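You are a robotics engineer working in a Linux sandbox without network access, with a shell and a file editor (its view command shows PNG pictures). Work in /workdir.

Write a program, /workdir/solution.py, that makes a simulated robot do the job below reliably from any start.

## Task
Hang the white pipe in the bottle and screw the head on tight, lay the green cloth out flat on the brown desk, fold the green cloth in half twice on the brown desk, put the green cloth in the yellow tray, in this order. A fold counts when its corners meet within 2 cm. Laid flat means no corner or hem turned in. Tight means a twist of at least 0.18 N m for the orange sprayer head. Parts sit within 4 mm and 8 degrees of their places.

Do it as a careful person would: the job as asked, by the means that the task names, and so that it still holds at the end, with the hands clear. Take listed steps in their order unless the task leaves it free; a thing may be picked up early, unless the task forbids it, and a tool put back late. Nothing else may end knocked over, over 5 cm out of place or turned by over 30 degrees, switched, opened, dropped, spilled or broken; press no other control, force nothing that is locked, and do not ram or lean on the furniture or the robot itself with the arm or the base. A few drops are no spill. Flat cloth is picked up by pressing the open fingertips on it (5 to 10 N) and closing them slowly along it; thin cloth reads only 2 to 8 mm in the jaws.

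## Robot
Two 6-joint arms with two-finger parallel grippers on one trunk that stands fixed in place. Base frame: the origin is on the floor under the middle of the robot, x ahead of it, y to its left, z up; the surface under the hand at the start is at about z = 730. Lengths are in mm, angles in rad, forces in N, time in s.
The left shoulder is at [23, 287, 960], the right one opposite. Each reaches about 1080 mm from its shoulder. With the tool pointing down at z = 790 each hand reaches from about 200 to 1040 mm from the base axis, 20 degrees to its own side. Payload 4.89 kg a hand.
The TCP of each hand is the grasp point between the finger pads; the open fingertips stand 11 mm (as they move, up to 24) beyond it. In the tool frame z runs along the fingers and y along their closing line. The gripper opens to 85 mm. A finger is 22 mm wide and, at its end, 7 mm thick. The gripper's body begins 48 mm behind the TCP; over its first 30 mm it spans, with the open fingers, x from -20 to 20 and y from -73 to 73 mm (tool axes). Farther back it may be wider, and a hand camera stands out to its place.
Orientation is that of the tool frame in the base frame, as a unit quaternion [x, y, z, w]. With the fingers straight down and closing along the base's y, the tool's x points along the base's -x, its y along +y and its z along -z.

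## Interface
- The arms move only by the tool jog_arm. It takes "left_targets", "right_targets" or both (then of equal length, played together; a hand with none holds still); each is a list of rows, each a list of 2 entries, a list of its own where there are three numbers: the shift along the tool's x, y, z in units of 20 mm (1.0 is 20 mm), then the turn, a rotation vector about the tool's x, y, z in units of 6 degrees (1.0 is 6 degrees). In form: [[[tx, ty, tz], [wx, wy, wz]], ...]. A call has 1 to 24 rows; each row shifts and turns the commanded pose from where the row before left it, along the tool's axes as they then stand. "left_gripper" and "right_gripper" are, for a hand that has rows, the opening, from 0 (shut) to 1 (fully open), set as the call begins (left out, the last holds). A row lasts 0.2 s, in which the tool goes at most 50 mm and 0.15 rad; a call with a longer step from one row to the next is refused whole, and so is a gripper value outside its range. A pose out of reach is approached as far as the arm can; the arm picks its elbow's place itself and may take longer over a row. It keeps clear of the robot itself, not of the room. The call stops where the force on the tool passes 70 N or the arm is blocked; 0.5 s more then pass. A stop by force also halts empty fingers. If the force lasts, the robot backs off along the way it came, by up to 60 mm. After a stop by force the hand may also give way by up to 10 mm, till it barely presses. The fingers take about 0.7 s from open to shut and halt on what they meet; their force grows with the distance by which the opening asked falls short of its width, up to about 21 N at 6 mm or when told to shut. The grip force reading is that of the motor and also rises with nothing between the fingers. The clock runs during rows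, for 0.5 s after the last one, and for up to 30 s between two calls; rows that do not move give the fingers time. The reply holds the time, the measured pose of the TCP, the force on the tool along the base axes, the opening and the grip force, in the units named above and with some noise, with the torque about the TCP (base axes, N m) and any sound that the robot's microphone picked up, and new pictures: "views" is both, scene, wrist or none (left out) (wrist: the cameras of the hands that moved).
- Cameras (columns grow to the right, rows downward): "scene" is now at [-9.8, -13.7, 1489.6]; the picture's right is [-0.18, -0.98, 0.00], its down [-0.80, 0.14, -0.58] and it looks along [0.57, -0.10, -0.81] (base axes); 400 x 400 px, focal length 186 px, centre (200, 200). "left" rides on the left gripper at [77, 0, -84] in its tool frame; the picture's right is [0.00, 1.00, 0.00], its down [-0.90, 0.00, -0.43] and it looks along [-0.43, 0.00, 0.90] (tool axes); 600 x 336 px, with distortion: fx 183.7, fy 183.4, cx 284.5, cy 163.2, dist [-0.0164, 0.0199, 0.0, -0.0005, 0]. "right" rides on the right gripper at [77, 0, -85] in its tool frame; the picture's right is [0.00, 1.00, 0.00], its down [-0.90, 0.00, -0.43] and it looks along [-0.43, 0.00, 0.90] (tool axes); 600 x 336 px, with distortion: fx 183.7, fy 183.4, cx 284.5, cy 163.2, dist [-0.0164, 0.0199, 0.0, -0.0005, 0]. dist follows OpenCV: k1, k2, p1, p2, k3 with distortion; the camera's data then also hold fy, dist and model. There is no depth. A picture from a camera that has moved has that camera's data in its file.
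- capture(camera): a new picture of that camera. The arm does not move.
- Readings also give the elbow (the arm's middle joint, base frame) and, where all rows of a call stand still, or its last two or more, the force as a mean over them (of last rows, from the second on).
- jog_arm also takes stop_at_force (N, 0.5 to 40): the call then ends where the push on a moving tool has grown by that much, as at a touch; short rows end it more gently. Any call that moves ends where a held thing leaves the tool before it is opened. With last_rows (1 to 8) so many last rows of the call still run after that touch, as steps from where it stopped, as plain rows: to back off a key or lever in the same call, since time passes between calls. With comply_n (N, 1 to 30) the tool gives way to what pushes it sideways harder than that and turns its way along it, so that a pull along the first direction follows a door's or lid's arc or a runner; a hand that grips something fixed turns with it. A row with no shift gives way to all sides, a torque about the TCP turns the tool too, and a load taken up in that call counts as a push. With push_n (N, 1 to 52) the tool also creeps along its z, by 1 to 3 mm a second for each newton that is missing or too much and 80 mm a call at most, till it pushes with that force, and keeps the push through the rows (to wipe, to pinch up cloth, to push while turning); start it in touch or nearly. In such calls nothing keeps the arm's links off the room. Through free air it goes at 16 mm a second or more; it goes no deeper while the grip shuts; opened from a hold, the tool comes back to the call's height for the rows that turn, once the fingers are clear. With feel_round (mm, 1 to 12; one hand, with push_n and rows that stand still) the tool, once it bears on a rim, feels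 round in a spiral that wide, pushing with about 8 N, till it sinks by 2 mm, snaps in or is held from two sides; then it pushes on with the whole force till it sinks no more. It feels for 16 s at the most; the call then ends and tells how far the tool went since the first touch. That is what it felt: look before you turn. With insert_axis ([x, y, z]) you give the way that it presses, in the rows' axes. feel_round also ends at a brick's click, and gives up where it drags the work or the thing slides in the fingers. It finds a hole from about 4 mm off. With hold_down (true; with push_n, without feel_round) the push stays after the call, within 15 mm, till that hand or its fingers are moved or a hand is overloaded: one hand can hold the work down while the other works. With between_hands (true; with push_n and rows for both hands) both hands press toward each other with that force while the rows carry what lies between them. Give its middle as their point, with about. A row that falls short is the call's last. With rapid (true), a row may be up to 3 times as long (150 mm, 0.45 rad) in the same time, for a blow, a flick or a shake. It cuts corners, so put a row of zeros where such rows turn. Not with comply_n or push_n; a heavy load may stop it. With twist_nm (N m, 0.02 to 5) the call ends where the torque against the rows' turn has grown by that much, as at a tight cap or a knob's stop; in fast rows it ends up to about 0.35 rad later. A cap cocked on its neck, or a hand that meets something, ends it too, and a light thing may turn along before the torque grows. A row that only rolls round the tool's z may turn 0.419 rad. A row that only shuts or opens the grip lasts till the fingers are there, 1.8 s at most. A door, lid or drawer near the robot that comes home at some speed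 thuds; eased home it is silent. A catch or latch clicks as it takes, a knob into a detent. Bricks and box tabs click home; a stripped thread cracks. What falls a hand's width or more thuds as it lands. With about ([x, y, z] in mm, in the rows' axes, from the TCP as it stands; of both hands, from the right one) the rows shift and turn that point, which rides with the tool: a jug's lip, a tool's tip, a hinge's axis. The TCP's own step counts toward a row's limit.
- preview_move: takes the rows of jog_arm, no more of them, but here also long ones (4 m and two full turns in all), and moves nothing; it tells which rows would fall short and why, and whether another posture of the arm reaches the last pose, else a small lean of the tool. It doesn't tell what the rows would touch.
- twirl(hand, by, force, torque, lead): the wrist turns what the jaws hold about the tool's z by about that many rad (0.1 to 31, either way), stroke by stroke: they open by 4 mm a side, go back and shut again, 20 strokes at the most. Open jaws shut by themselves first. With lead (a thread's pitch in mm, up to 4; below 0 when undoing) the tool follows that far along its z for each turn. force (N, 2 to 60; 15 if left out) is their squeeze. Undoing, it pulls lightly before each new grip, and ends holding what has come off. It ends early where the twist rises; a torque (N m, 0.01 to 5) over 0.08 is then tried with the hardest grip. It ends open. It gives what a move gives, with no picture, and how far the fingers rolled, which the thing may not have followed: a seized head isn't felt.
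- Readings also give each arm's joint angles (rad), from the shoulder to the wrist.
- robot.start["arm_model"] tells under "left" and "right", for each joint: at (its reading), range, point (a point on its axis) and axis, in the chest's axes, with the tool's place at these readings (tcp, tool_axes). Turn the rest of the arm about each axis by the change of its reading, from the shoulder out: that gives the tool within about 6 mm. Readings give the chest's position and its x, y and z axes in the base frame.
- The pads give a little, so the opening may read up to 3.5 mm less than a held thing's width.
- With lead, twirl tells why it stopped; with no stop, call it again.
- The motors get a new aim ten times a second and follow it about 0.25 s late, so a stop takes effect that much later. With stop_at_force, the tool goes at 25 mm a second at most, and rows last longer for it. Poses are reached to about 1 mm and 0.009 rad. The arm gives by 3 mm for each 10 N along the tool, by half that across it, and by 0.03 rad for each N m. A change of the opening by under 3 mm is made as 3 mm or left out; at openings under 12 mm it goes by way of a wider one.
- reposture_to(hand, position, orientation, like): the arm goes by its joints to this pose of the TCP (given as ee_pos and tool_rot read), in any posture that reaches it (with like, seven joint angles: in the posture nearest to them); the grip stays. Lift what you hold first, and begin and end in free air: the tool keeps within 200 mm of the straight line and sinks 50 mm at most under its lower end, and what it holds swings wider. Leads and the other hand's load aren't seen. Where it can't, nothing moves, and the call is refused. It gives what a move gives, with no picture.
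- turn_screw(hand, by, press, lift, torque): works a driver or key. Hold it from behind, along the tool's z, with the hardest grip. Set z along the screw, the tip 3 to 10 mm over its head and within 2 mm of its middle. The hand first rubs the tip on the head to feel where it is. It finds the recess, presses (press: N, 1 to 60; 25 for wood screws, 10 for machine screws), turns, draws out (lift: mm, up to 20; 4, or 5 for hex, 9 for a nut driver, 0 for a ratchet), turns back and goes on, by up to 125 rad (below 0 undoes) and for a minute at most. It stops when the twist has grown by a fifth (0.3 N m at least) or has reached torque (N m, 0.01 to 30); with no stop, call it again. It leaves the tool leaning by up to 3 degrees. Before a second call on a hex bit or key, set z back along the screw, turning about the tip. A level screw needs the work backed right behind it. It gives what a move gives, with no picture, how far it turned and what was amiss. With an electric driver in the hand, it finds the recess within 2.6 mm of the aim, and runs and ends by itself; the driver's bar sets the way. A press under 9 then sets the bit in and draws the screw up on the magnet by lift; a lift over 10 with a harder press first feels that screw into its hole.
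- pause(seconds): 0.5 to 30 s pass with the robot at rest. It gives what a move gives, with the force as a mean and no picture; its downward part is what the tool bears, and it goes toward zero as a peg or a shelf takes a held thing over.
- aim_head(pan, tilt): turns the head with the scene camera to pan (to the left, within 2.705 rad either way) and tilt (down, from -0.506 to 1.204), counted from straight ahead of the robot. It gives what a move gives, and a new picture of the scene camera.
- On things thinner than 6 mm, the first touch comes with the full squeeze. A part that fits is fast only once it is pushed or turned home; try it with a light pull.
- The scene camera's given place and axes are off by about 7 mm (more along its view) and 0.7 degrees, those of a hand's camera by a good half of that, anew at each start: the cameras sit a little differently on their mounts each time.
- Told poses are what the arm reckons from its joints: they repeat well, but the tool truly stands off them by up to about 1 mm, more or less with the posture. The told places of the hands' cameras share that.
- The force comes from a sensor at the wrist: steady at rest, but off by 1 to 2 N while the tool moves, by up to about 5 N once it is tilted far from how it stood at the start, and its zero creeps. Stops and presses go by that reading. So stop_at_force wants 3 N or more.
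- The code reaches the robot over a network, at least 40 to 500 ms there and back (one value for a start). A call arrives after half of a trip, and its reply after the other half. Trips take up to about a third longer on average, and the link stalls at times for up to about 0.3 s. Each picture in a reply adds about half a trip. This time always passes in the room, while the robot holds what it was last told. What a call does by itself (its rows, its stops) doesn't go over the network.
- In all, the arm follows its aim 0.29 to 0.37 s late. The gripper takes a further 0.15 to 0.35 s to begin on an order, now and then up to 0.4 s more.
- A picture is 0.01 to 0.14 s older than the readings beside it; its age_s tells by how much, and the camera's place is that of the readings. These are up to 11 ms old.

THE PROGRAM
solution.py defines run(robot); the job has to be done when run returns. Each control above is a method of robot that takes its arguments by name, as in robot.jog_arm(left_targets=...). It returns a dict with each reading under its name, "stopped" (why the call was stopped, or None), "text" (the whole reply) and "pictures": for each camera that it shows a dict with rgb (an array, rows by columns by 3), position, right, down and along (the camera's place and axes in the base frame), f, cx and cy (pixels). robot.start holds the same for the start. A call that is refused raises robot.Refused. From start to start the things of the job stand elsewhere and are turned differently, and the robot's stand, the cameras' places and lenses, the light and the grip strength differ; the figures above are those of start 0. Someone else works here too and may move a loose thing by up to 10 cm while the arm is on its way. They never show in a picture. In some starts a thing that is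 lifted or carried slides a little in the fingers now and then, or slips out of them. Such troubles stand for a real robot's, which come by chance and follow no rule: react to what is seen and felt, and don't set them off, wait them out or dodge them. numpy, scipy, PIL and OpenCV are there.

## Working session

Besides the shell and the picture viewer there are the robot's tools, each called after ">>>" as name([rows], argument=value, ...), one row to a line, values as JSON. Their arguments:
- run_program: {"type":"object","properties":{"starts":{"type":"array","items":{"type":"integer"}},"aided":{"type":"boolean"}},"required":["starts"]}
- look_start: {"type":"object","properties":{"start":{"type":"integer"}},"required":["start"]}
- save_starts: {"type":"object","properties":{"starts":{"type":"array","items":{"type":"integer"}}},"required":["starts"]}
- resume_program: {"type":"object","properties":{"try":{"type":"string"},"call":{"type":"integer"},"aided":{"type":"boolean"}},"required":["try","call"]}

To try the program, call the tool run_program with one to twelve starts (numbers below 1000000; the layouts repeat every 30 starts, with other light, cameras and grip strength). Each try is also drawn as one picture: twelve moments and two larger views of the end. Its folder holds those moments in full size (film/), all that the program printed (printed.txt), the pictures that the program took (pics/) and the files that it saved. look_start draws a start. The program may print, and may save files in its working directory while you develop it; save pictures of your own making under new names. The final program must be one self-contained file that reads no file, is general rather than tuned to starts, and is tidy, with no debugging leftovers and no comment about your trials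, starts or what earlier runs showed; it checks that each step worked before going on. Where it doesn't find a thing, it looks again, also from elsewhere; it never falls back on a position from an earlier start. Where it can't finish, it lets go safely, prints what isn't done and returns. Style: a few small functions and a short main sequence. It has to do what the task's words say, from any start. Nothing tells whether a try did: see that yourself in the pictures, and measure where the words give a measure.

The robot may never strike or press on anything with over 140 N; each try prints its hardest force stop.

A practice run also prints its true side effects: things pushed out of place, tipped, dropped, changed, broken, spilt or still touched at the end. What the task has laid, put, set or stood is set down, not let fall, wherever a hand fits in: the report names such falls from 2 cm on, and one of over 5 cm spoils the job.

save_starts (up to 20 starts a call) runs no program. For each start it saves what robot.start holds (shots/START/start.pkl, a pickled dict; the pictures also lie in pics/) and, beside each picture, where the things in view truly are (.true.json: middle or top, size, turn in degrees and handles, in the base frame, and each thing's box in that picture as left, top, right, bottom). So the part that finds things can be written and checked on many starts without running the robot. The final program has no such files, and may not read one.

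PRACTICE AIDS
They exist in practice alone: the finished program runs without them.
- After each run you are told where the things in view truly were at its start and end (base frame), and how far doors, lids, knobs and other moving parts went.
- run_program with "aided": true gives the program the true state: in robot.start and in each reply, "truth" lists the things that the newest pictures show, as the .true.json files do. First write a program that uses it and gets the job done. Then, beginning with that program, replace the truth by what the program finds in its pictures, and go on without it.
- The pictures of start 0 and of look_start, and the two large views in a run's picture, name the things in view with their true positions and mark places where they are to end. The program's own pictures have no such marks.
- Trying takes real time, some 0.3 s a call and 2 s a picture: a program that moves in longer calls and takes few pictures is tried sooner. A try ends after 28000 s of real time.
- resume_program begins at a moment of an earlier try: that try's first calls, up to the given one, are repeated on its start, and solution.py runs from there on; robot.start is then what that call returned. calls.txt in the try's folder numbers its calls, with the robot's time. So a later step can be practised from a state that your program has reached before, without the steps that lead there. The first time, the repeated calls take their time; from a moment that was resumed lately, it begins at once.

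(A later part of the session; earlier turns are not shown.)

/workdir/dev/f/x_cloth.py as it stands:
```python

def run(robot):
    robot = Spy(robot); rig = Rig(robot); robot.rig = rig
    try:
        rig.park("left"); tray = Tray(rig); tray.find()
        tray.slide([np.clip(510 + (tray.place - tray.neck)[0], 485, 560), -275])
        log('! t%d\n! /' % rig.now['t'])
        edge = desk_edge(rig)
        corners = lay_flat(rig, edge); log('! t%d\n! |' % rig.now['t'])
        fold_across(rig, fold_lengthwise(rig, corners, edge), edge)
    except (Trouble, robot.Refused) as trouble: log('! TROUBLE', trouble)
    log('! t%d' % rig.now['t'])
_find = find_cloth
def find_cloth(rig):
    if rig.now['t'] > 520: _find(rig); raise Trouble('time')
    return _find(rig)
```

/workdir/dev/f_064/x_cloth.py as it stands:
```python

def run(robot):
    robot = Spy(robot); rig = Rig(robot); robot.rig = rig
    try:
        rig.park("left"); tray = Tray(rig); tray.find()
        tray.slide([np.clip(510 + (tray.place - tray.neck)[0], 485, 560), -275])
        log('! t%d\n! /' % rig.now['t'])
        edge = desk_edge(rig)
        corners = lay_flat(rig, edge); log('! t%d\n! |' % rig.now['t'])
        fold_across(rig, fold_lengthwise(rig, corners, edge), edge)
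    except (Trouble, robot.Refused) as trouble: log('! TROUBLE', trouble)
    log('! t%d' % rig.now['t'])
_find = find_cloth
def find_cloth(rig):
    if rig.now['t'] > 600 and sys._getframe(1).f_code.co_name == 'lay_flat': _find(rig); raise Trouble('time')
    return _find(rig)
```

```bash
cd /workdir/dev; cat mkf.sh; wc -l f/*.py; cat f/d_cloth.py
```

```text
#!/bin/bash
# mkf.sh [final | extra dev file]: builds ../solution.py
cd /workdir/dev/f
if [ "$1" = final ]; then cat a_rig.py b_see.py c_bottle.py d_cloth.py e_main.py | grep -v '#dbg' > /workdir/solution.py
else cat a_rig.py b_see.py c_bottle.py d_cloth.py e_main.py z_dbg.py $1 > /workdir/solution.py; fi
python3 -m py_compile /workdir/solution.py && wc -l /workdir/solution.py
  221 f/a_rig.py
  314 f/b_see.py
  305 f/c_bottle.py
  492 f/d_cloth.py
   75 f/e_main.py
   16 f/x_cloth.py
   43 f/x_iron.py
   11 f/x_reach.py
   14 f/x_res.py
   11 f/x_tab.py
   54 f/x_tmp.py
   89 f/z_dbg.py
 1645 total
# ---- Handling the cloth

BENCH = at([530, 170], DESK)


def survey(rig, around, height, hand="left"):
    """Looks at the cloth from above, keeping the wrist clear of the shelf over the desk's far side."""
    eye = at(np.clip(around[:2], [300, -60], [640 if height > 300 else 760, 650]), DESK + height)
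    return Cloth(rig.look_from(hand, eye), around)


def find_cloth(rig):
    """The cloth, looked for from one place over the desk after another."""
    rig.park("right")
    for offset in (0, 0), (150, 200), (200, -150), (-150, 200), (-150, -150):
        try:
            cloth = survey(rig, BENCH + at(offset, 0), 440)
        except Trouble:
            continue
        if dist(cloth.middle, BENCH + at(offset, 0)) > 90 or cloth.area < 30000:
            return survey(rig, cloth.middle, 280 if cloth.area < 30000 else 440)
        return cloth
    raise Trouble("the cloth is nowhere to be seen")


def desk_edge(rig):
    """The y of the desk's left edge, as seen from straight above it."""
    y = BENCH[1] + 330
    for x in 2 * [520, 440, 600]:
        seen = find_edge(rig.look_from("left", np.array([x, y, DESK + 300])), [x, y])
        if seen is not None and abs(seen - y) < 20:
            return seen
        y = y if seen is None else seen
    raise Trouble("the desk's left edge is nowhere to be seen")


def touch_down(rig, spots, opening, origin=None):
    """Sets the fingertips down at {hand: (point, rotation)}, at a slant if they are to come from an origin."""
    lines = {h: (at(p, TOUCH), UP + (0 if origin is None else unit(origin - p)), R) for h, (p, R) in spots.items()}
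    rig.travel({h: [(at(rig.place(h), max(rig.place(h)[2], 860)), None), (at(p + 22 * up, 860), R), (p + 22 * up, R)]
                for h, (p, up, R) in lines.items()}, grip=opening)
    for hand, (p, up, R) in lines.items():
        rig.go(hand, p - 12 * up, R, step=4, stop_at_force=4)


def drag(rig, spots, by):
    """Slides the cloth along the desk under the shut fingers."""
    touch_down(rig, spots, 0)
    rig.shift(spots, by, step=12, push_n=4)
    rig.shift(spots, 90 * UP)


def press(rig, spots, origin=None):
    """Presses corners down, stroking them away from an origin if there is one."""
    touch_down(rig, spots, 0, origin)
    rig.shift(spots, -3 * UP)
    rig.shift(spots, 60 * UP)


def holding(rig, hands):
    return all(0.4 < rig.width(h) < 20 for h in hands)


def pinch(rig, spots):
    """Pinches up the cloth at {hand: (point, rotation)}; tells whether each hand holds it."""
    touch_down(rig, spots, 50)
    rig.jog({h: [STILL] * 5 for h in spots}, 0, push_n=7)
    rig.shift(spots, 7 * UP, step=4, grip=0)
    log('! p' + ','.join('%.1f' % rig.width(h) for h in spots))  #dbg
    return holding(rig, spots)


def pinch_corner(rig, hand, corner, k, prefer=np.pi):
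    """Pinches a corner with the jaws closing across its side k."""
    along, inward = corner.sides[k], corner.sides[1 - k]
    return pinch(rig, {hand: (corner.place + 16 * along + 20 * inward, across(inward, prefer))})


def hold_up(rig, turns, middle, span):
    """Lifts the cloth with both hands to `middle` and pulls it taut along y, by `span` at most; tells the span."""
    left, right = map(rig.place, HANDS)
    half, centre, swing = min(dist(left, right), span) * 0.47, (left + right) / 2, bearing(left - right)
    routes = {}
    for hand in HANDS:
        raised = centre + (middle - centre) * [0, 0.4, 0.7] - max(centre[0] - 740, 0) * X
        routes[hand] = [(raised + SIDE[hand] * half * way(swing), None)]
        poses = glide(hand, (at(raised, middle[2]), rig.pose(hand)[1]), (middle, turns[hand]), 3)
        for s, (p, R) in zip((1 / 3, 2 / 3, 1), poses):
            routes[hand].append((p + SIDE[hand] * half * way(swing + s * wrap(np.pi / 2 - swing)), R))
    rig.travel(routes, step=25)
    if not rig.travel({h: [(middle + SIDE[h] * span / 2 * Y, None)] for h in HANDS}, step=3, stop_at_force=3):
        span = dist(*map(rig.place, HANDS)) - 6
        rig.travel({h: [(middle + SIDE[h] * span / 2 * Y, None)] for h in HANDS})
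    return span


def fling(rig, turns, span, length, ahead, end):
    """Holds the cloth up and swings it down along x, so that it lands stretched out behind the hands at `end`."""
    swing = np.array([(-145, 0, 0), (140, 0, -50), (105, 0, -105), (80, 0, -110), (40, 0, -30)])
    swing = swing * [ahead * min(1, length / 220 + 0.1), 0, (length - 5) / 295]
    run = swing[:, 0].sum() * X + 30 * ahead * X
    span = hold_up(rig, turns, at(end - run, TOUCH + length + 30), span)
    ends = {h: at(rig.place(h) + run, TOUCH + 4) for h in HANDS}
    rig.jog({h: [[(step @ rig.pose(h)[1] / 20).tolist(), [0, 0, 0]] for step in swing] for h in HANDS}, rapid=True)
    rig.travel({h: [(p - 8 * ahead * X + 5 * UP, None), (p, None)] for h, p in ends.items()}, step=15)
    log('! S%d' % span)  #dbg
    return span


def clamp(rig, hem, inward, edge, heading):
    """Scoops up a hem that droops over the desk's edge and shuts the left jaws on it; tells their width."""
    p = at(hem + inward * (edge + 14.5 + 10 * abs(inward[0]) - hem[1]) / inward[1], DESK + 7)
    R = tool_down(heading, -1.25 * inward)
    rig.go("left", p - 50 * inward + 100 * UP, R, grip=56)
    rig.settle("left", p - 50 * inward, R)
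    if not rig.go("left", p, R, step=6, stop_at_force=5):
        p = rig.place("left") - 4 * inward
        log('! bumped')  #dbg
    log('! s', droop(edge))  #dbg
    rig.go("left", p + 30 * UP, R, step=6, stop_at_force=8)
    log('! >', droop(edge))  #dbg
    return rig.grip("left", 0, 3)


def unclamp(rig):
    rig.travel({"left": [(rig.place("left") + 9 * UP, None)] * 2}, grip=24)
    rig.withdraw("left", 50, step=15)


# ---- Laying it flat

def facing(corner, k=0):
    """1 or -1, by the way round from a corner's side k to its other side."""
    return np.sign(np.cross(corner.sides[k], corner.sides[1 - k])[2])


def trail(rig, R, path):
    """Lets the cloth hang from the left hand and draws it out along the desk, by a path of (y, height)."""
    rig.park("right")
    route = [(at(BENCH + [-20, y, 0], TOUCH + z), R) for y, z in path]
    rig.travel({"left": [(at(rig.place("left"), 900), None)] + route}, step=28)


def shake_out(rig, tip, inward):
    """Lifts the cloth from behind a curled tip, which a pinch would crease, and drags its lowest corner open."""
    R = across(normal(inward))
    if pinch(rig, {"left": (tip + 45 * inward, R)}):
        trail(rig, turned(R, inward, Y), [(250, 430), (240, 300), (160, 180), (50, 80), (-150, 40)])
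    rig.let_go(["left"])


def open_corner(rig, cloth, heaped):
    """An open corner to begin with: one that shows, the tip of a heap drawn out, or one that is shaken out."""
    for _ in range(6):
        for corner in cloth.corners():
            if corner.fit > 0.72 and dist(corner.place, cloth.tip(-sum(corner.sides))[0]) < 20:
                log('! open%d' % (corner.fit * 100), *corner_errors(corner.place))  #dbg
                return corner
        tip, inward = cloth.tip(unit([0.7 if heaped else 0, 1, 0]))
        if heaped:
            log('! drag')  #dbg
            drag(rig, {"left": (tip + 6 * inward, across(inward))}, -75 * inward)
        cloth = survey(rig, tip - 37 * heaped * inward, 260)
        tip, inward = cloth.tip(-inward)
        for corner in cloth.corners():
            if corner.fit > 0.55 and dist(corner.place, tip) < 30:
                log('! clean%d' % (corner.fit * 100), *corner_errors(corner.place))  #dbg
                return corner
        log('! shake')  #dbg
        shake_out(rig, tip, inward)
        cloth, heaped = find_cloth(rig), False
    raise Trouble("no corner of the cloth would come out")


def next_corner(corners, held, face):
    """An open corner that shares a side with the held one, and that side; None if there is none."""
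    for corner in corners:
        for k in (0, 1):
            straight = corner.sides[k] @ unit(held - corner.place) > (0.7 if facing(corner) == -face else 0.9)
            if corner.fit > 0.55 and straight and dist(held, corner.place) < SIDES[k] + 5:
                return corner, k


def far_hem(cloth, corners):
    """A place on a straight hem near one of the corners, else on the cloth's right tip: (place, along, inward, face)."""
    best, spot = 15, None
    for corner in corners:
        for k in (0, 1):
            along, inward = corner.sides[k], corner.sides[1 - k]
            u, v = ((cloth.points - corner.place) @ side for side in (along, inward))
            stray = [v[abs(u - s) < 4].min(initial=99) for s in (52, 70, 88)]
            if np.abs(stray).max() < best:
                best = np.abs(stray).max()
                log('! hk%d/%d' % (k, best))  #dbg
                spot = corner.place + 70 * along + (stray[1] + 15) * inward, along, inward + along / 2, facing(corner, k)
    tip, inward = cloth.tip(-Y)
    return spot or (tip + 45 * inward, normal(inward), inward, 1)


def unfurl(rig, first):
    """Opens the cloth from one corner; tells which way it was flung by two, or 0 if it did not come to that."""
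    pinch_corner(rig, "left", first, 1)
    inward, face, R, trailed = unit(sum(first.sides)), facing(first), rig.pose("left")[1], False
    for step in range(7):
        if not holding(rig, ["left"]):
            break
        if not trailed:
            trail(rig, turned(R, inward, (0, 2, -2, 0)[step // 2] * X - Y),
                  [(-120, 430), (-100, 380), (60, 275), (190, 140), (265, 40)])
        trailed = not trailed
        cloth = survey(rig, BENCH - [20, 40, 0], 330 if trailed else 400, "right")
        held = at(rig.place("left"), DESK)
        corners = [c for c in cloth.corners() if c.fit > 0.5 and dist(c.place, held) > 210]
        if next_corner(corners, held, face):
            corner, k = next_corner(corners, held, face)
            log('! B%d' % k)  #dbg
            if pinch_corner(rig, "right", corner, k):
                ahead, trailed = facing(corner, k), True
                turns = {"left": turned(R, inward, -Y - ahead * X), "right": turned(rig.pose("right")[1], corner.sides[k], Y)}
                span = fling(rig, turns, SIDES[k] + 10, SIDES[1 - k] - 15, ahead, BENCH + (20 + 190 * ahead) * X)
                if span < SIDES[k] - 25 and holding(rig, ["right"]):
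                    return ahead
            rig.let_go(["right"])
        elif trailed:
            spot, along, into, ahead = far_hem(cloth, [c for c in corners if dist(c.place, held) > 280])
            log('! hem')  #dbg
            if dist(spot, held) > 210 and pinch(rig, {"right": (spot, across(along))}):
                turns = {"left": turned(R, inward, -Y), "right": turned(rig.pose("right")[1], into, Y)}
                fling(rig, turns, 380, 245, ahead, BENCH + (5 + 155 * ahead) * X)
            rig.let_go(["right"])
    return 0


def open_side(cloth):
    """The best side with both corners open: (corner for the left hand, for the right, side), or None."""
    best, side = 0, None
    for pair in combinations([c for c in cloth.corners() if c.fit > 0.5], 2):
        a, b = sorted(pair, key=lambda corner: -corner.place[1])
        chord = unit(b.place - a.place)
        for k in (0, 1):
            straight = min(a.sides[k] @ chord, -b.sides[k] @ chord)
            score = a.fit + b.fit + straight + 0.3 * abs(chord[1])
            if (score > best and straight > 0.8 and -60 < dist(a.place, b.place) - SIDES[k] < 20
                    and a.sides[1 - k] @ b.sides[1 - k] > 0):
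                best, side = score, (a, b, k)
    return side


def spread(rig, a, b, k, turn_over):
    """Takes two corners and flings the cloth out; tells which way, or 0 if a hand missed."""
    corners = dict(zip(HANDS, (a, b)))
    if not all(pinch_corner(rig, h, corners[h], k, np.pi - SIDE[h] * 0.5) for h in HANDS):
        return 0
    ahead = facing(b, k) * (-1 if turn_over else 1)
    turns = {h: turned(rig.pose(h)[1], corners[h].sides[k], -SIDE[h] * Y) for h in HANDS}
    fling(rig, turns, SIDES[k] - 34, SIDES[1 - k] - 15, ahead, BENCH + (20 + 190 * ahead) * X)
    return ahead


def tug(rig, box, back):
    """Draws the hem that landed first back a little, which pulls out a pleat."""
    hem = box.middle + (box.depth / 2 - 20) * back
    drag(rig, {h: (hem + SIDE[h] * (box.width / 2 - 35) * box.left, tool_down(np.pi)) for h in HANDS}, 50 * back)


def lies_flat(cloth, slack):
    short, long = sorted(cloth.box()[3:])
    log('! [%dx%d g%d a%d]' % (*cloth.box()[3:], cloth.gap(), cloth.area / SIDES[0] / SIDES[1] * 100), opened())  #dbg
    return (short > SIDES[0] - 9 - slack and long > SIDES[1] - 9 - slack and cloth.gap() < 17 + slack
            and cloth.area > 0.89 * SIDES[0] * SIDES[1] - 300 * slack)


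def end_turns(along):
    """The rotations with which the hands take the two ends of a line that runs towards the left hand."""
    return {h: across(normal(along), np.pi - SIDE[h] * 0.5) for h in HANDS}


def inspect_corners(rig, middle, along):
    """Each hand looks closely at one end of the spread cloth; tells where the corners lie and how open they are."""
    outward = np.array([[SIDE[h] * along, s * normal(along)] for h in HANDS for s in (1, -1)])
    ideal = middle + np.array(SIDES[::-1]) / 2 @ outward
    ends = dict(zip(HANDS, ideal.reshape(2, 2, 3).mean(1)))
    rig.travel({h: [(at(ends[h], 880), R)] for h, R in end_turns(along).items()}, grip=85)
    seen = {h: Cloth(rig.look(h), ends[h]).corners() for h in HANDS}
    found = [next((c for c in seen[HANDS[k // 2]] if dist(c.place, p) < 35), Corner(0, p, None)) for k, p in enumerate(ideal)]
    places, fits = np.array([c.place for c in found]), np.array([c.fit for c in found])
    log('! fits', *(fits * 100).astype(int), 'sides', *[int(dist(places[a], places[b])) for a, b in ((0, 1), (2, 3), (0, 2), (1, 3))], 'true', *true_sides(places))  #dbg
    return places, fits


def smooth_corners(rig, box):
    """Presses the corners down; tells where they lie, or None if one is turned in."""
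    along = box.left if box.width > box.depth else box.ahead
    places, fits = inspect_corners(rig, box.middle, along)
    if fits.min() < 0.45:
        return None
    for k in (0, 1):
        if k:
            inward = normal(along)
            pinch(rig, {h: (places[2 * n + 1] - 16 * SIDE[h] * along + 20 * inward, end_turns(along)[h]) for n, h in enumerate(HANDS)})
            rig.let_go(HANDS)
        spots = {h: places[2 * n + k] + 21 * unit(box.middle - places[2 * n + k]) for n, h in enumerate(HANDS)}
        press(rig, {h: (spots[h], R) for h, R in end_turns(along).items()}, box.middle)
    return inspect_corners(rig, box.middle, along)[0]


def lay_flat(rig, edge):
    """Lays the cloth out flat; tells where its corners lie, those for the left hand first."""
    cloth, spreads = find_cloth(rig), 0
    for attempt in range(10):
        if rig.now['t'] > 900: raise Trouble('time')  #dbg
        if cloth.tip(Y)[0][1] > edge - 85 and cloth.middle[1] > BENCH[1] + 80 or not 330 < cloth.middle[0] < 690:
            log('! recentre')  #dbg
            drag(rig, {"left": (cloth.tip(unit(BENCH - cloth.middle))[0] / 2 + cloth.middle / 2, tool_down(np.pi))}, at(BENCH - cloth.middle, 0))
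            cloth = find_cloth(rig)
        side = open_side(cloth) if cloth.area > 36000 and spreads < 3 else None
        if side:
            ahead, spreads = spread(rig, *side, turn_over=spreads == 1), spreads + 1
        else:
            ahead, spreads = unfurl(rig, open_corner(rig, cloth, heaped=attempt == 0)), 0
        rig.let_go(HANDS)
        cloth = find_cloth(rig)
        if ahead and lies_flat(cloth, 22):
            tug(rig, cloth.box(), -ahead * cloth.box().ahead)
            cloth = find_cloth(rig)
        if lies_flat(cloth, 2 * attempt):
            corners = smooth_corners(rig, cloth.box())
            if corners is not None:
                return corners
            cloth = find_cloth(rig)
    raise Trouble("the cloth would not lie flat")


# ---- Folding it

STRIP, STACK = SIDES[0] / 2, SIDES[1] / 2 - 5


def fold_lengthwise(rig, corners, edge):
    """Lifts the cloth by its middle line and lays it down doubled, its left end over the desk's edge."""
    left, right = corners.reshape(2, 2, 3).mean(1)
    along, turns = unit(left - right), end_turns(left - right)
    if not pinch(rig, {"left": (left - 16 * along, turns["left"]), "right": (right + 16 * along, turns["right"])}):
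        raise Trouble("the cloth slipped from a hand")
    turns = {h: turned(R, along, Y) for h, R in turns.items()}
    y = edge + 23 - SIDES[1] / 2
    x = next(x for x in range(620, 0, -10) if reachable("right", at([x, y - 143], TOUCH), turns["right"]))
    fling(rig, turns, SIDES[1] - 32, STRIP - 15, 1, at([x, min(y - 45, 340)], DESK))
    log('! F0', pairs())  #dbg
    rig.shift(HANDS, (edge + 5 - rig.place("left")[1]) * Y, step=10)
    rig.let_go(HANDS, 35)
    rig.park("right")
    strip = survey(rig, at([x - STRIP / 2, y + 30], DESK), 300)
    box = strip.box()
    log('! F1', pairs(), '[%dx%d g%d] over%d' % (box.depth, box.width, strip.gap(), strip.tip(Y)[0][1] - edge), droop(edge))  #dbg
    if not (abs(box.depth - STRIP) < 12 and abs(box.width - SIDES[1]) < 22 and strip.gap() < 24):
        raise Trouble("the first fold came out uneven")
    return strip


def fold_across(rig, strip, edge):
    """Takes the strip's left end and lays it on the right one; tells where the four corners then lie."""
    _, ahead, left, _, _ = strip.box()
    first, last = (strip.corner_towards(s * left - ahead) for s in (1, -1))
    log('! err', *corner_errors(first, last))  #dbg
    width = clamp(rig, first + STRIP / 2 * ahead, -left, edge, bearing(-ahead))
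    log('! w%.1f' % width)  #dbg
    if not 1.6 < width < 4:
        raise Trouble("the strip's end did not come between the jaws")
    start, R = rig.fingertips("left"), rig.pose("left")[1]
    end = at(start + (26 + (last - start) @ left) * left, DESK + 14)
    log('! bite%d' % (SIDES[1] - 13 - (start - last) @ left))  #dbg
    arc = [tip_pose(start + (end - start) * (1 - np.cos(np.pi * s)) / 2 + 0.375 * dist(start, end) * np.sin(np.pi * s) * UP,
                    turn(1.9 * s * ahead) @ R) for s in np.arange(1, 13) / 12]
    rig.travel({"left": arc}, step=18)
    offs('arc', -left, ahead)  #dbg
    unclamp(rig)
    offs('F2', -left, ahead)  #dbg
    press(rig, {"left": (last + 19 * (ahead + left), across(ahead + left))})
    stack = survey(rig, last + 50 * (ahead + left), 230)
    box = stack.box()
    offs('P', -left, ahead); log('! [%dx%d g%d]' % (box.depth, box.width, stack.gap()), *['%d:%d/%d' % (c.fit * 100, (c.place - last) @ left, (c.place - last) @ ahead) for c in stack.corners()[:2]], 'K%d/%d' % ((stack.corner_towards(-left - ahead) - last) @ left, (stack.corner_towards(-left - ahead) - last) @ ahead))  #dbg
    if box.depth > STRIP + 18 or box.width > STACK:
        raise Trouble("the second fold came out uneven")
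    return stack


# ---- Putting it in the tray

def shove(rig, middle, ahead, pivot, angle, run):
    """Pushes the stack from behind its first fold: clockwise round the pivot by `angle`, then straight on."""
    R = across(normal(ahead), np.pi + angle / 2)
    start = middle - (STRIP / 2 + 23) * ahead
    touch_down(rig, {"left": (start, R)}, 80)
    start = at(start, rig.place("left")[2])
    turns = [turn(-UP * a) for a in np.linspace(0, angle, int(angle / 0.07) + 2)]
    poses = [(start, R)] + [(pivot + Q @ (start + 12 * ahead - pivot), Q @ R) for Q in turns]
    (p, R), ahead = poses[-1], turns[-1] @ ahead
    poses += [(p + s * ahead, R) for s in np.linspace(0, run, int(run / 12) + 2)[1:]]
    rig.jog({"left": to_rows(poses)}, push_n=2)
    rig.shift(["left"], 4 * UP - 8 * ahead)
    rig.shift(["left"], 60 * UP)


def corners_over_edge(rig, stack, onward, edge):
    """Turns the stack until its four corners stand out over the desk's edge; tells where, and which way it faces."""
    for _ in range(5):
        box = stack.box()
        ahead = max((box.ahead, box.left, -box.ahead, -box.left), key=lambda side: side @ onward)
        corner = stack.corner_towards(ahead + normal(ahead))
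        offs('moved', normal(ahead), -ahead); log('! over%d h%.2f' % (corner[1] - edge, bearing(ahead)), *corner_errors(corner))  #dbg
        if corner[1] > edge + 20:
            return corner, ahead
        middle = corner - STACK / 2 * normal(ahead) + (((stack.points - corner) @ ahead).min() + STRIP / 2) * ahead
        angle, pivot = wrap(bearing(ahead) - 1.05), middle - 90 * normal(ahead)
        angle *= angle > 0.2
        corner, onward = pivot + turn(-UP * angle) @ (corner - pivot), turn(-UP * angle) @ ahead
        run = max((edge + 29 - corner[1]) / onward[1], 0)
        log('! run%d' % run)  #dbg
        shove(rig, middle, ahead, pivot, angle, run)
        stack = survey(rig, corner + run * onward - 30 * Y, 230)
    raise Trouble("the folded cloth would not slide")


def landing(tray):
    """The left hand's way down into the tray, its camera turned away from the bottle."""
    u, v = (side * np.sign(side @ (tray.neck - tray.place)) for side in (way(tray.heading), normal(way(tray.heading))))
    middle = tray.place - 32 * u - 3 * v
    for slant in sorted(np.arange(-0.5, 0.5, 0.02), key=abs):
        back, heading = turn(UP * slant) @ unit(v - u), bearing(-u - v) + slant
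        poses = [tip_pose(at(middle + s * back, FLOOR + z), tool_down(heading, -lean * back))
                 for s, z, lean in ((50, 420, 0), (128, 300, 0), (128, 192, 0), (-64, 30, 0.55))]
        rolls = [posture("left", *pose).roll for pose in poses]
        if max(np.abs(rolls)) < 3 and np.ptp(rolls) < 2:
            log('! slant%.2f' % slant)  #dbg
            return poses
    raise Trouble("the tray is out of reach")


def take_out(rig, tray):
    """Carries the cloth back to the desk if it lies in the tray."""
    cloth = survey(rig, (3 * tray.place + BENCH) / 4, 400)
    if dist(cloth.middle, tray.place) > 120:
        return
    spot = min(cloth.points, key=lambda p: dist(p, tray.place + (tray.place - tray.neck) / 5))
    R = tool_down(bearing(tray.place - tray.neck))
    rig.go("left", at(spot, ABOVE), R)
    pinch(rig, {"left": (spot, R)})
    route = [at(spot, 1180), at(BENCH, 1100), at(BENCH + 120 * Y, TOUCH + 30)]
    rig.travel({"left": [(p, R) for p in route]}, step=25)
    rig.let_go(["left"])
    rig.park("left")


def put_in_tray(rig, stack, tray, edge):
    corner, ahead = corners_over_edge(rig, stack, -X, edge)
    tray.look()
    tray.slide([495, -25])
    rig.go("right", [380, -400, 1200], tool_down(np.pi))
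    carry(rig, *corners_over_edge(rig, survey(rig, corner - 30 * Y, 230), ahead, edge), tray, edge)


def carry(rig, corner, ahead, tray, edge):
    """Clamps the four corners together, lets the stack hang from them and lays it down in the tray."""
    inward = -unit(ahead + normal(ahead))
    heading = bearing(-normal(inward))
    width = clamp(rig, corner, inward, edge, heading)
    log('! w%.1f' % width)  #dbg
    if not 2 < width < 8:
        raise Trouble("the folded cloth did not come between the jaws")
    rise = [(at(rig.place("left") + s * inward, TOUCH + z), tool_down(heading, -lean * inward))
            for s, z, lean in ((20, 65, 0.6), (115, 170, 0), (155, 230, 0), (155, 420, 0))]
    over, *down = landing(tray)
    rig.travel({"left": rise + [over]}, step=22)
    rig.look('left'); offs('air', X, Y)  #dbg
    if not holding(rig, ["left"]):
        raise Trouble("the folded cloth slipped out")
    rig.travel({"left": down}, step=12)
    offs('down', X, Y)  #dbg
    spot = rig.fingertips("left")
    unclamp(rig)
    offs('T0', X, Y)  #dbg
    rig.travel({"left": [(at(p, ABOVE + 20), over[1]) for p in (rig.place("left"), spot)]})
    press(rig, {"left": (spot, over[1])})
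    rig.go("left", at(spot, ABOVE + 20))
    cloth = survey(rig, tray.place, 350)
    offs('T', X, Y); log('! [%dx%d g%d]' % (*cloth.box()[3:], cloth.gap()))  #dbg
    if max(cloth.box()[3:]) > STRIP + 16 or cloth.gap() > 35 or dist(cloth.middle, tray.place) > 70:
        raise Trouble("the cloth did not land neatly in the tray")
    rig.park("left")
```

```bash
cd /workdir/dev; cat f/e_main.py; cat f/z_dbg.py; cat x_cloth.py; cat c.sh; cat rep.py
```

```text
# ---- The job

def clear_hands(rig, _tray=None):
    """Sets down what a hand still holds, and parks both."""
    for hand in HANDS:
        if holding(rig, [hand]):
            rig.go(hand, at(rig.place(hand), TOUCH + 10), step=10, stop_at_force=4)
        if rig.place(hand)[2] < ABOVE:
            rig.grip(hand, 50)
            rig.withdraw(hand, 50)
            rig.go(hand, at(rig.place(hand), ABOVE))
    for hand in HANDS:
        rig.park(hand)


def fetch_tray(rig, tray):
    """Slides the tray to where both hands reach the bottle and the cloth has room."""
    rig.park("left")
    tray.find()
    tray.slide([np.clip(510 + (tray.place - tray.neck)[0], 485, 560), -275])


def put_away_cloth(rig, tray):
    """Lays the cloth flat, folds it and puts it in the tray, beginning anew if a step goes wrong."""
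    log('! t%d\n! /' % rig.now['t'])  #dbg
    edge = desk_edge(rig)
    log('! edge', edge - true_edge())  #dbg
    for attempts_left in (2, 1, 0):
        try:
            corners = lay_flat(rig, edge)
            log('! t%d\n! |' % rig.now['t'])  #dbg
            stack = fold_across(rig, fold_lengthwise(rig, corners, edge), edge)
            return put_in_tray(rig, stack, tray, edge)
        except Trouble as trouble:
            log('! AGAIN', trouble)  #dbg
            if rig.now['t'] > 750: raise  #dbg
            if not attempts_left:
                raise
            clear_hands(rig)
            if tray.place[1] > -150:
                take_out(rig, tray)
            tray.slide([tray.place[0], -275])


def return_tray(_rig, tray):
    if tray.home is not None:
        tray.look()
        tray.slide()


def perform(rig, tray, steps):
    """Does the named steps in their order; at the first that fails, prints what is not done."""
    for n, step in enumerate(steps.values()):
        try:
            step(rig, tray)
        except (Trouble, rig.robot.Refused) as trouble:
            log('! TROUBLE', trouble)  #dbg
            print(f"Not done ({trouble}): {'; '.join(list(steps)[n:])}")
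            return


def run(robot):
    robot = Spy(robot)  #dbg
    rig = Rig(robot)
    robot.rig = rig  #dbg
    tray = Tray(rig)
    perform(rig, tray, {"bring the tray into reach": fetch_tray,
                        "hang the pipe in the bottle": hang_pipe,
                        "screw the head on": screw_head,
                        "lay out, fold and put away the cloth": put_away_cloth})
    perform(rig, tray, {"let go": clear_hands, "slide the tray back to its place": return_tray})
    perform(rig, tray, {"clear the hands": clear_hands})
    offs('END', X, Y); log('! t%d' % rig.now['t'])  #dbg




import pickle, os, sys, time, traceback
G = {}
def things(r):
    return {x['name']: x for x in r.get('truth') or []}
def fmt(x):
    if isinstance(x, np.ndarray): return str(np.round(x, 1).tolist())
    if isinstance(x, (float, np.floating)): return '%.2f' % x
    return str(x)
def log(*a):
    with open('log.txt', 'a') as f: print(*[fmt(x) for x in a], file=f)
def extra(r):
    return [l[:200] for l in r['text'].split('\n') if not l.startswith(('left_', 'right_', 'chest', 'head pan', 't:', 'right joints', 'left joints', 'stops so far'))]
def truth_line(r):
    T = things(r); out = []
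    for k in ('small bottle', 'suction pipe', 'orange sprayer head', 'yellow tray'):
        if k in T: out.append('%s %s y%d t%d' % (k.split()[-1], [int(v) for v in T[k]['centre']], T[k]['yaw'], T[k]['tilt']))
    c = T.get('green cloth')
    if c: out.append('cloth %s %.2f top %d' % ([[int(v) for v in p] for p in c['own_corners']], c['lies_open'], c['top_z']))
    return out
class Spy:
    def __init__(s, robot):
        s.r = robot; s.start = robot.start; s.Refused = robot.Refused; s.n = 0; s.seen = {}; s.last = robot.start; s.truth = things(robot.start); G['spy'] = s
    def __getattr__(s, name):
        def call(**kw):
            r = getattr(s.r, name)(**kw); s.n += 1
            f = sys._getframe(1); who = []
            while f is not None:
                if f.f_code.co_filename.endswith('solution.py') and f.f_code.co_name not in ('jog', 'travel', 'go', 'shift', 'run', 'look', 'look_from', 'main', '<listcomp>', '<dictcomp>', '<genexpr>'): who.append(f.f_code.co_name)
                f = f.f_back
            who = '<'.join(who[:3])
            s.truth.update(things(r))
            if name == 'capture':
                cam = kw['camera']
                pickle.dump(dict(pic=r['pictures'][cam], truth=things(r), who=who, cam=cam, shift=s.rig.camera_shift[cam], now={k: v for k, v in s.last.items() if k.startswith(('left_', 'right_'))}), open('c%03d.pkl' % s.n, 'wb'))
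                log('#%d' % s.n, 'capture', cam, who)
            elif 't' in r and 'left_ee_pos' in r:
                s.last = r
                hs = [h for h in HANDS if h + '_targets' in kw or kw.get('hand') == h]
                log('#%d' % s.n, 't%.0f' % r['t'], who, {k: round(v, 2) for k, v in kw.items() if not k.endswith('_targets')} or '', *['%s %s F%s Tz%.2f w%.1f g%.0f' % (h[0], r[h + '_ee_pos'], [round(v) for v in r[h + '_ft_force']], r[h + '_torque'][2], r[h + '_width'], r[h + '_grasp_force']) for h in hs], *extra(r))
            else: log('#%d' % s.n, name, who, r['text'][:300].replace('\n', ' | '))
            new = [l for l in truth_line(r) if s.seen.get(l.split()[0]) != l]
            for l in new: s.seen[l.split()[0]] = l
            if new: log('      =', *new)
            return r
        return call
def safe(f):
    def g(*a):
        try: return f(*a)
        except KeyError: return ''
    return g
def TK(): return np.array(G['spy'].truth['green cloth']['own_corners'], float)
@safe
def pairs():
    K = TK(); return '/'.join(str(v) for v in sorted(int(dist(K[i], K[j])) for i, j in combinations(range(4), 2))[:2])
@safe
def opened(): return 'o%d' % (100 * G['spy'].truth['green cloth']['lies_open'])
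@safe
def true_sides(places):
    K = TK(); K = [K[np.argmin(np.linalg.norm(K - p, axis=1))] for p in places]
    return [int(dist(K[a], K[b])) for a, b in ((0, 1), (2, 3), (0, 2), (1, 3), (0, 3), (1, 2))] + ['z'] + [int(k[2] - 730) for k in K]
@safe
def corner_errors(*ps):
    K = TK(); return ['%d,%d' % tuple((p - K[np.linalg.norm(K - p, axis=1) < 40].mean(0))[:2]) if (np.linalg.norm(K - p, axis=1) < 40).any() else '?' for p in ps]
@safe
def offs(tag, f, side):
    K = TK(); m = K.mean(0); worst = max(dist(K[i], K[j]) for i, j in combinations(range(4), 2))
    log('!', tag, 'max%d' % worst, *(['%d/%d/%d' % ((k - m) @ f, (k - m) @ side, k[2] - 730) for k in K] if tag in ('arc', 'F2', 'P', 'T', 'T0') else []), 't%d' % (G['spy'].truth['green cloth']['top_z'] - 730))
ONCE = 0
@safe
def droop(edge):
    K = TK(); return ' '.join('%d/%d' % (k[1] - edge, k[2] - 730) for k in K if k[1] > edge - 60)
def true_edge():
    t = G['spy'].truth.get('brown desk'); return t['top'][1] + 600 if t else 0
@safe
def in_tray():
    T = G['spy'].truth; t = T['yellow tray']; R = turn(-UP * np.radians(t['yaw']))
    log('! in', *['%d,%d,%d' % tuple(R @ (np.array(q) - at(t['centre'], 734))) for q in T['green cloth']['corners']])
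def tell(rig, find, thing):
    kind = find.__name__[5:]; T = rig.robot.truth
    t = T.get({'tray': 'yellow tray', 'pipe': 'suction pipe', 'head': 'orange sprayer head', 'bottle': 'small bottle'}[kind])
    if not t: return log('! %s%d' % (kind[0], thing.fit * 100))
    c, a = at(t['centre'], DESK), np.radians(t['yaw'])
    if kind == 'pipe': c = c + 62.5 * way(thing.heading)
    if kind == 'head': c = c + 14.5 * way(a)
    log('! %s%d/%.0f' % (kind[0], thing.fit * 100, dist(c, thing.place)))
def VAR(n=2): return int(abs(G['spy'].start['pictures']['left']['position'][0]) * 10 + G['spy'].start['right_ee_pos'][1] * 10) % n
def LAST(): return (-64, 30, 0.55)
#!/bin/bash
python3 /workdir/dev/s.py $1 c $2 | sed 's/ moved max[0-9]* t[0-9]* over[-0-9]* h[-0-9.]* [-0-9,?]*//g; s/ t[0-9]*\/[0-9]*//g; s/ rim [0-9.]* \[[^]]*\]//g; s/\(\[[0-9x]* g[0-9]* a[0-9]*\] o[0-9]*\) \1/\1/g; s/ err [-0-9,?]* [-0-9,?]* s [^>]*>/ >/; s/ arc max[^F]*F2/ F2/g; s/ F2 \(max[0-9]*\) [^P]*P/ F2 \1 P/g; s/ hk[01]\/[0-9]*//g'
def rep(path, *pairs):
    path = '/workdir/dev/f/' + path; s = open(path).read()
    for a, b in zip(pairs[::2], pairs[1::2]):
        assert s.count(a) == 1, (s.count(a), a)
        s = s.replace(a, b)
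    open(path, 'w').write(s)cat: x_cloth.py: No such file or directory
```

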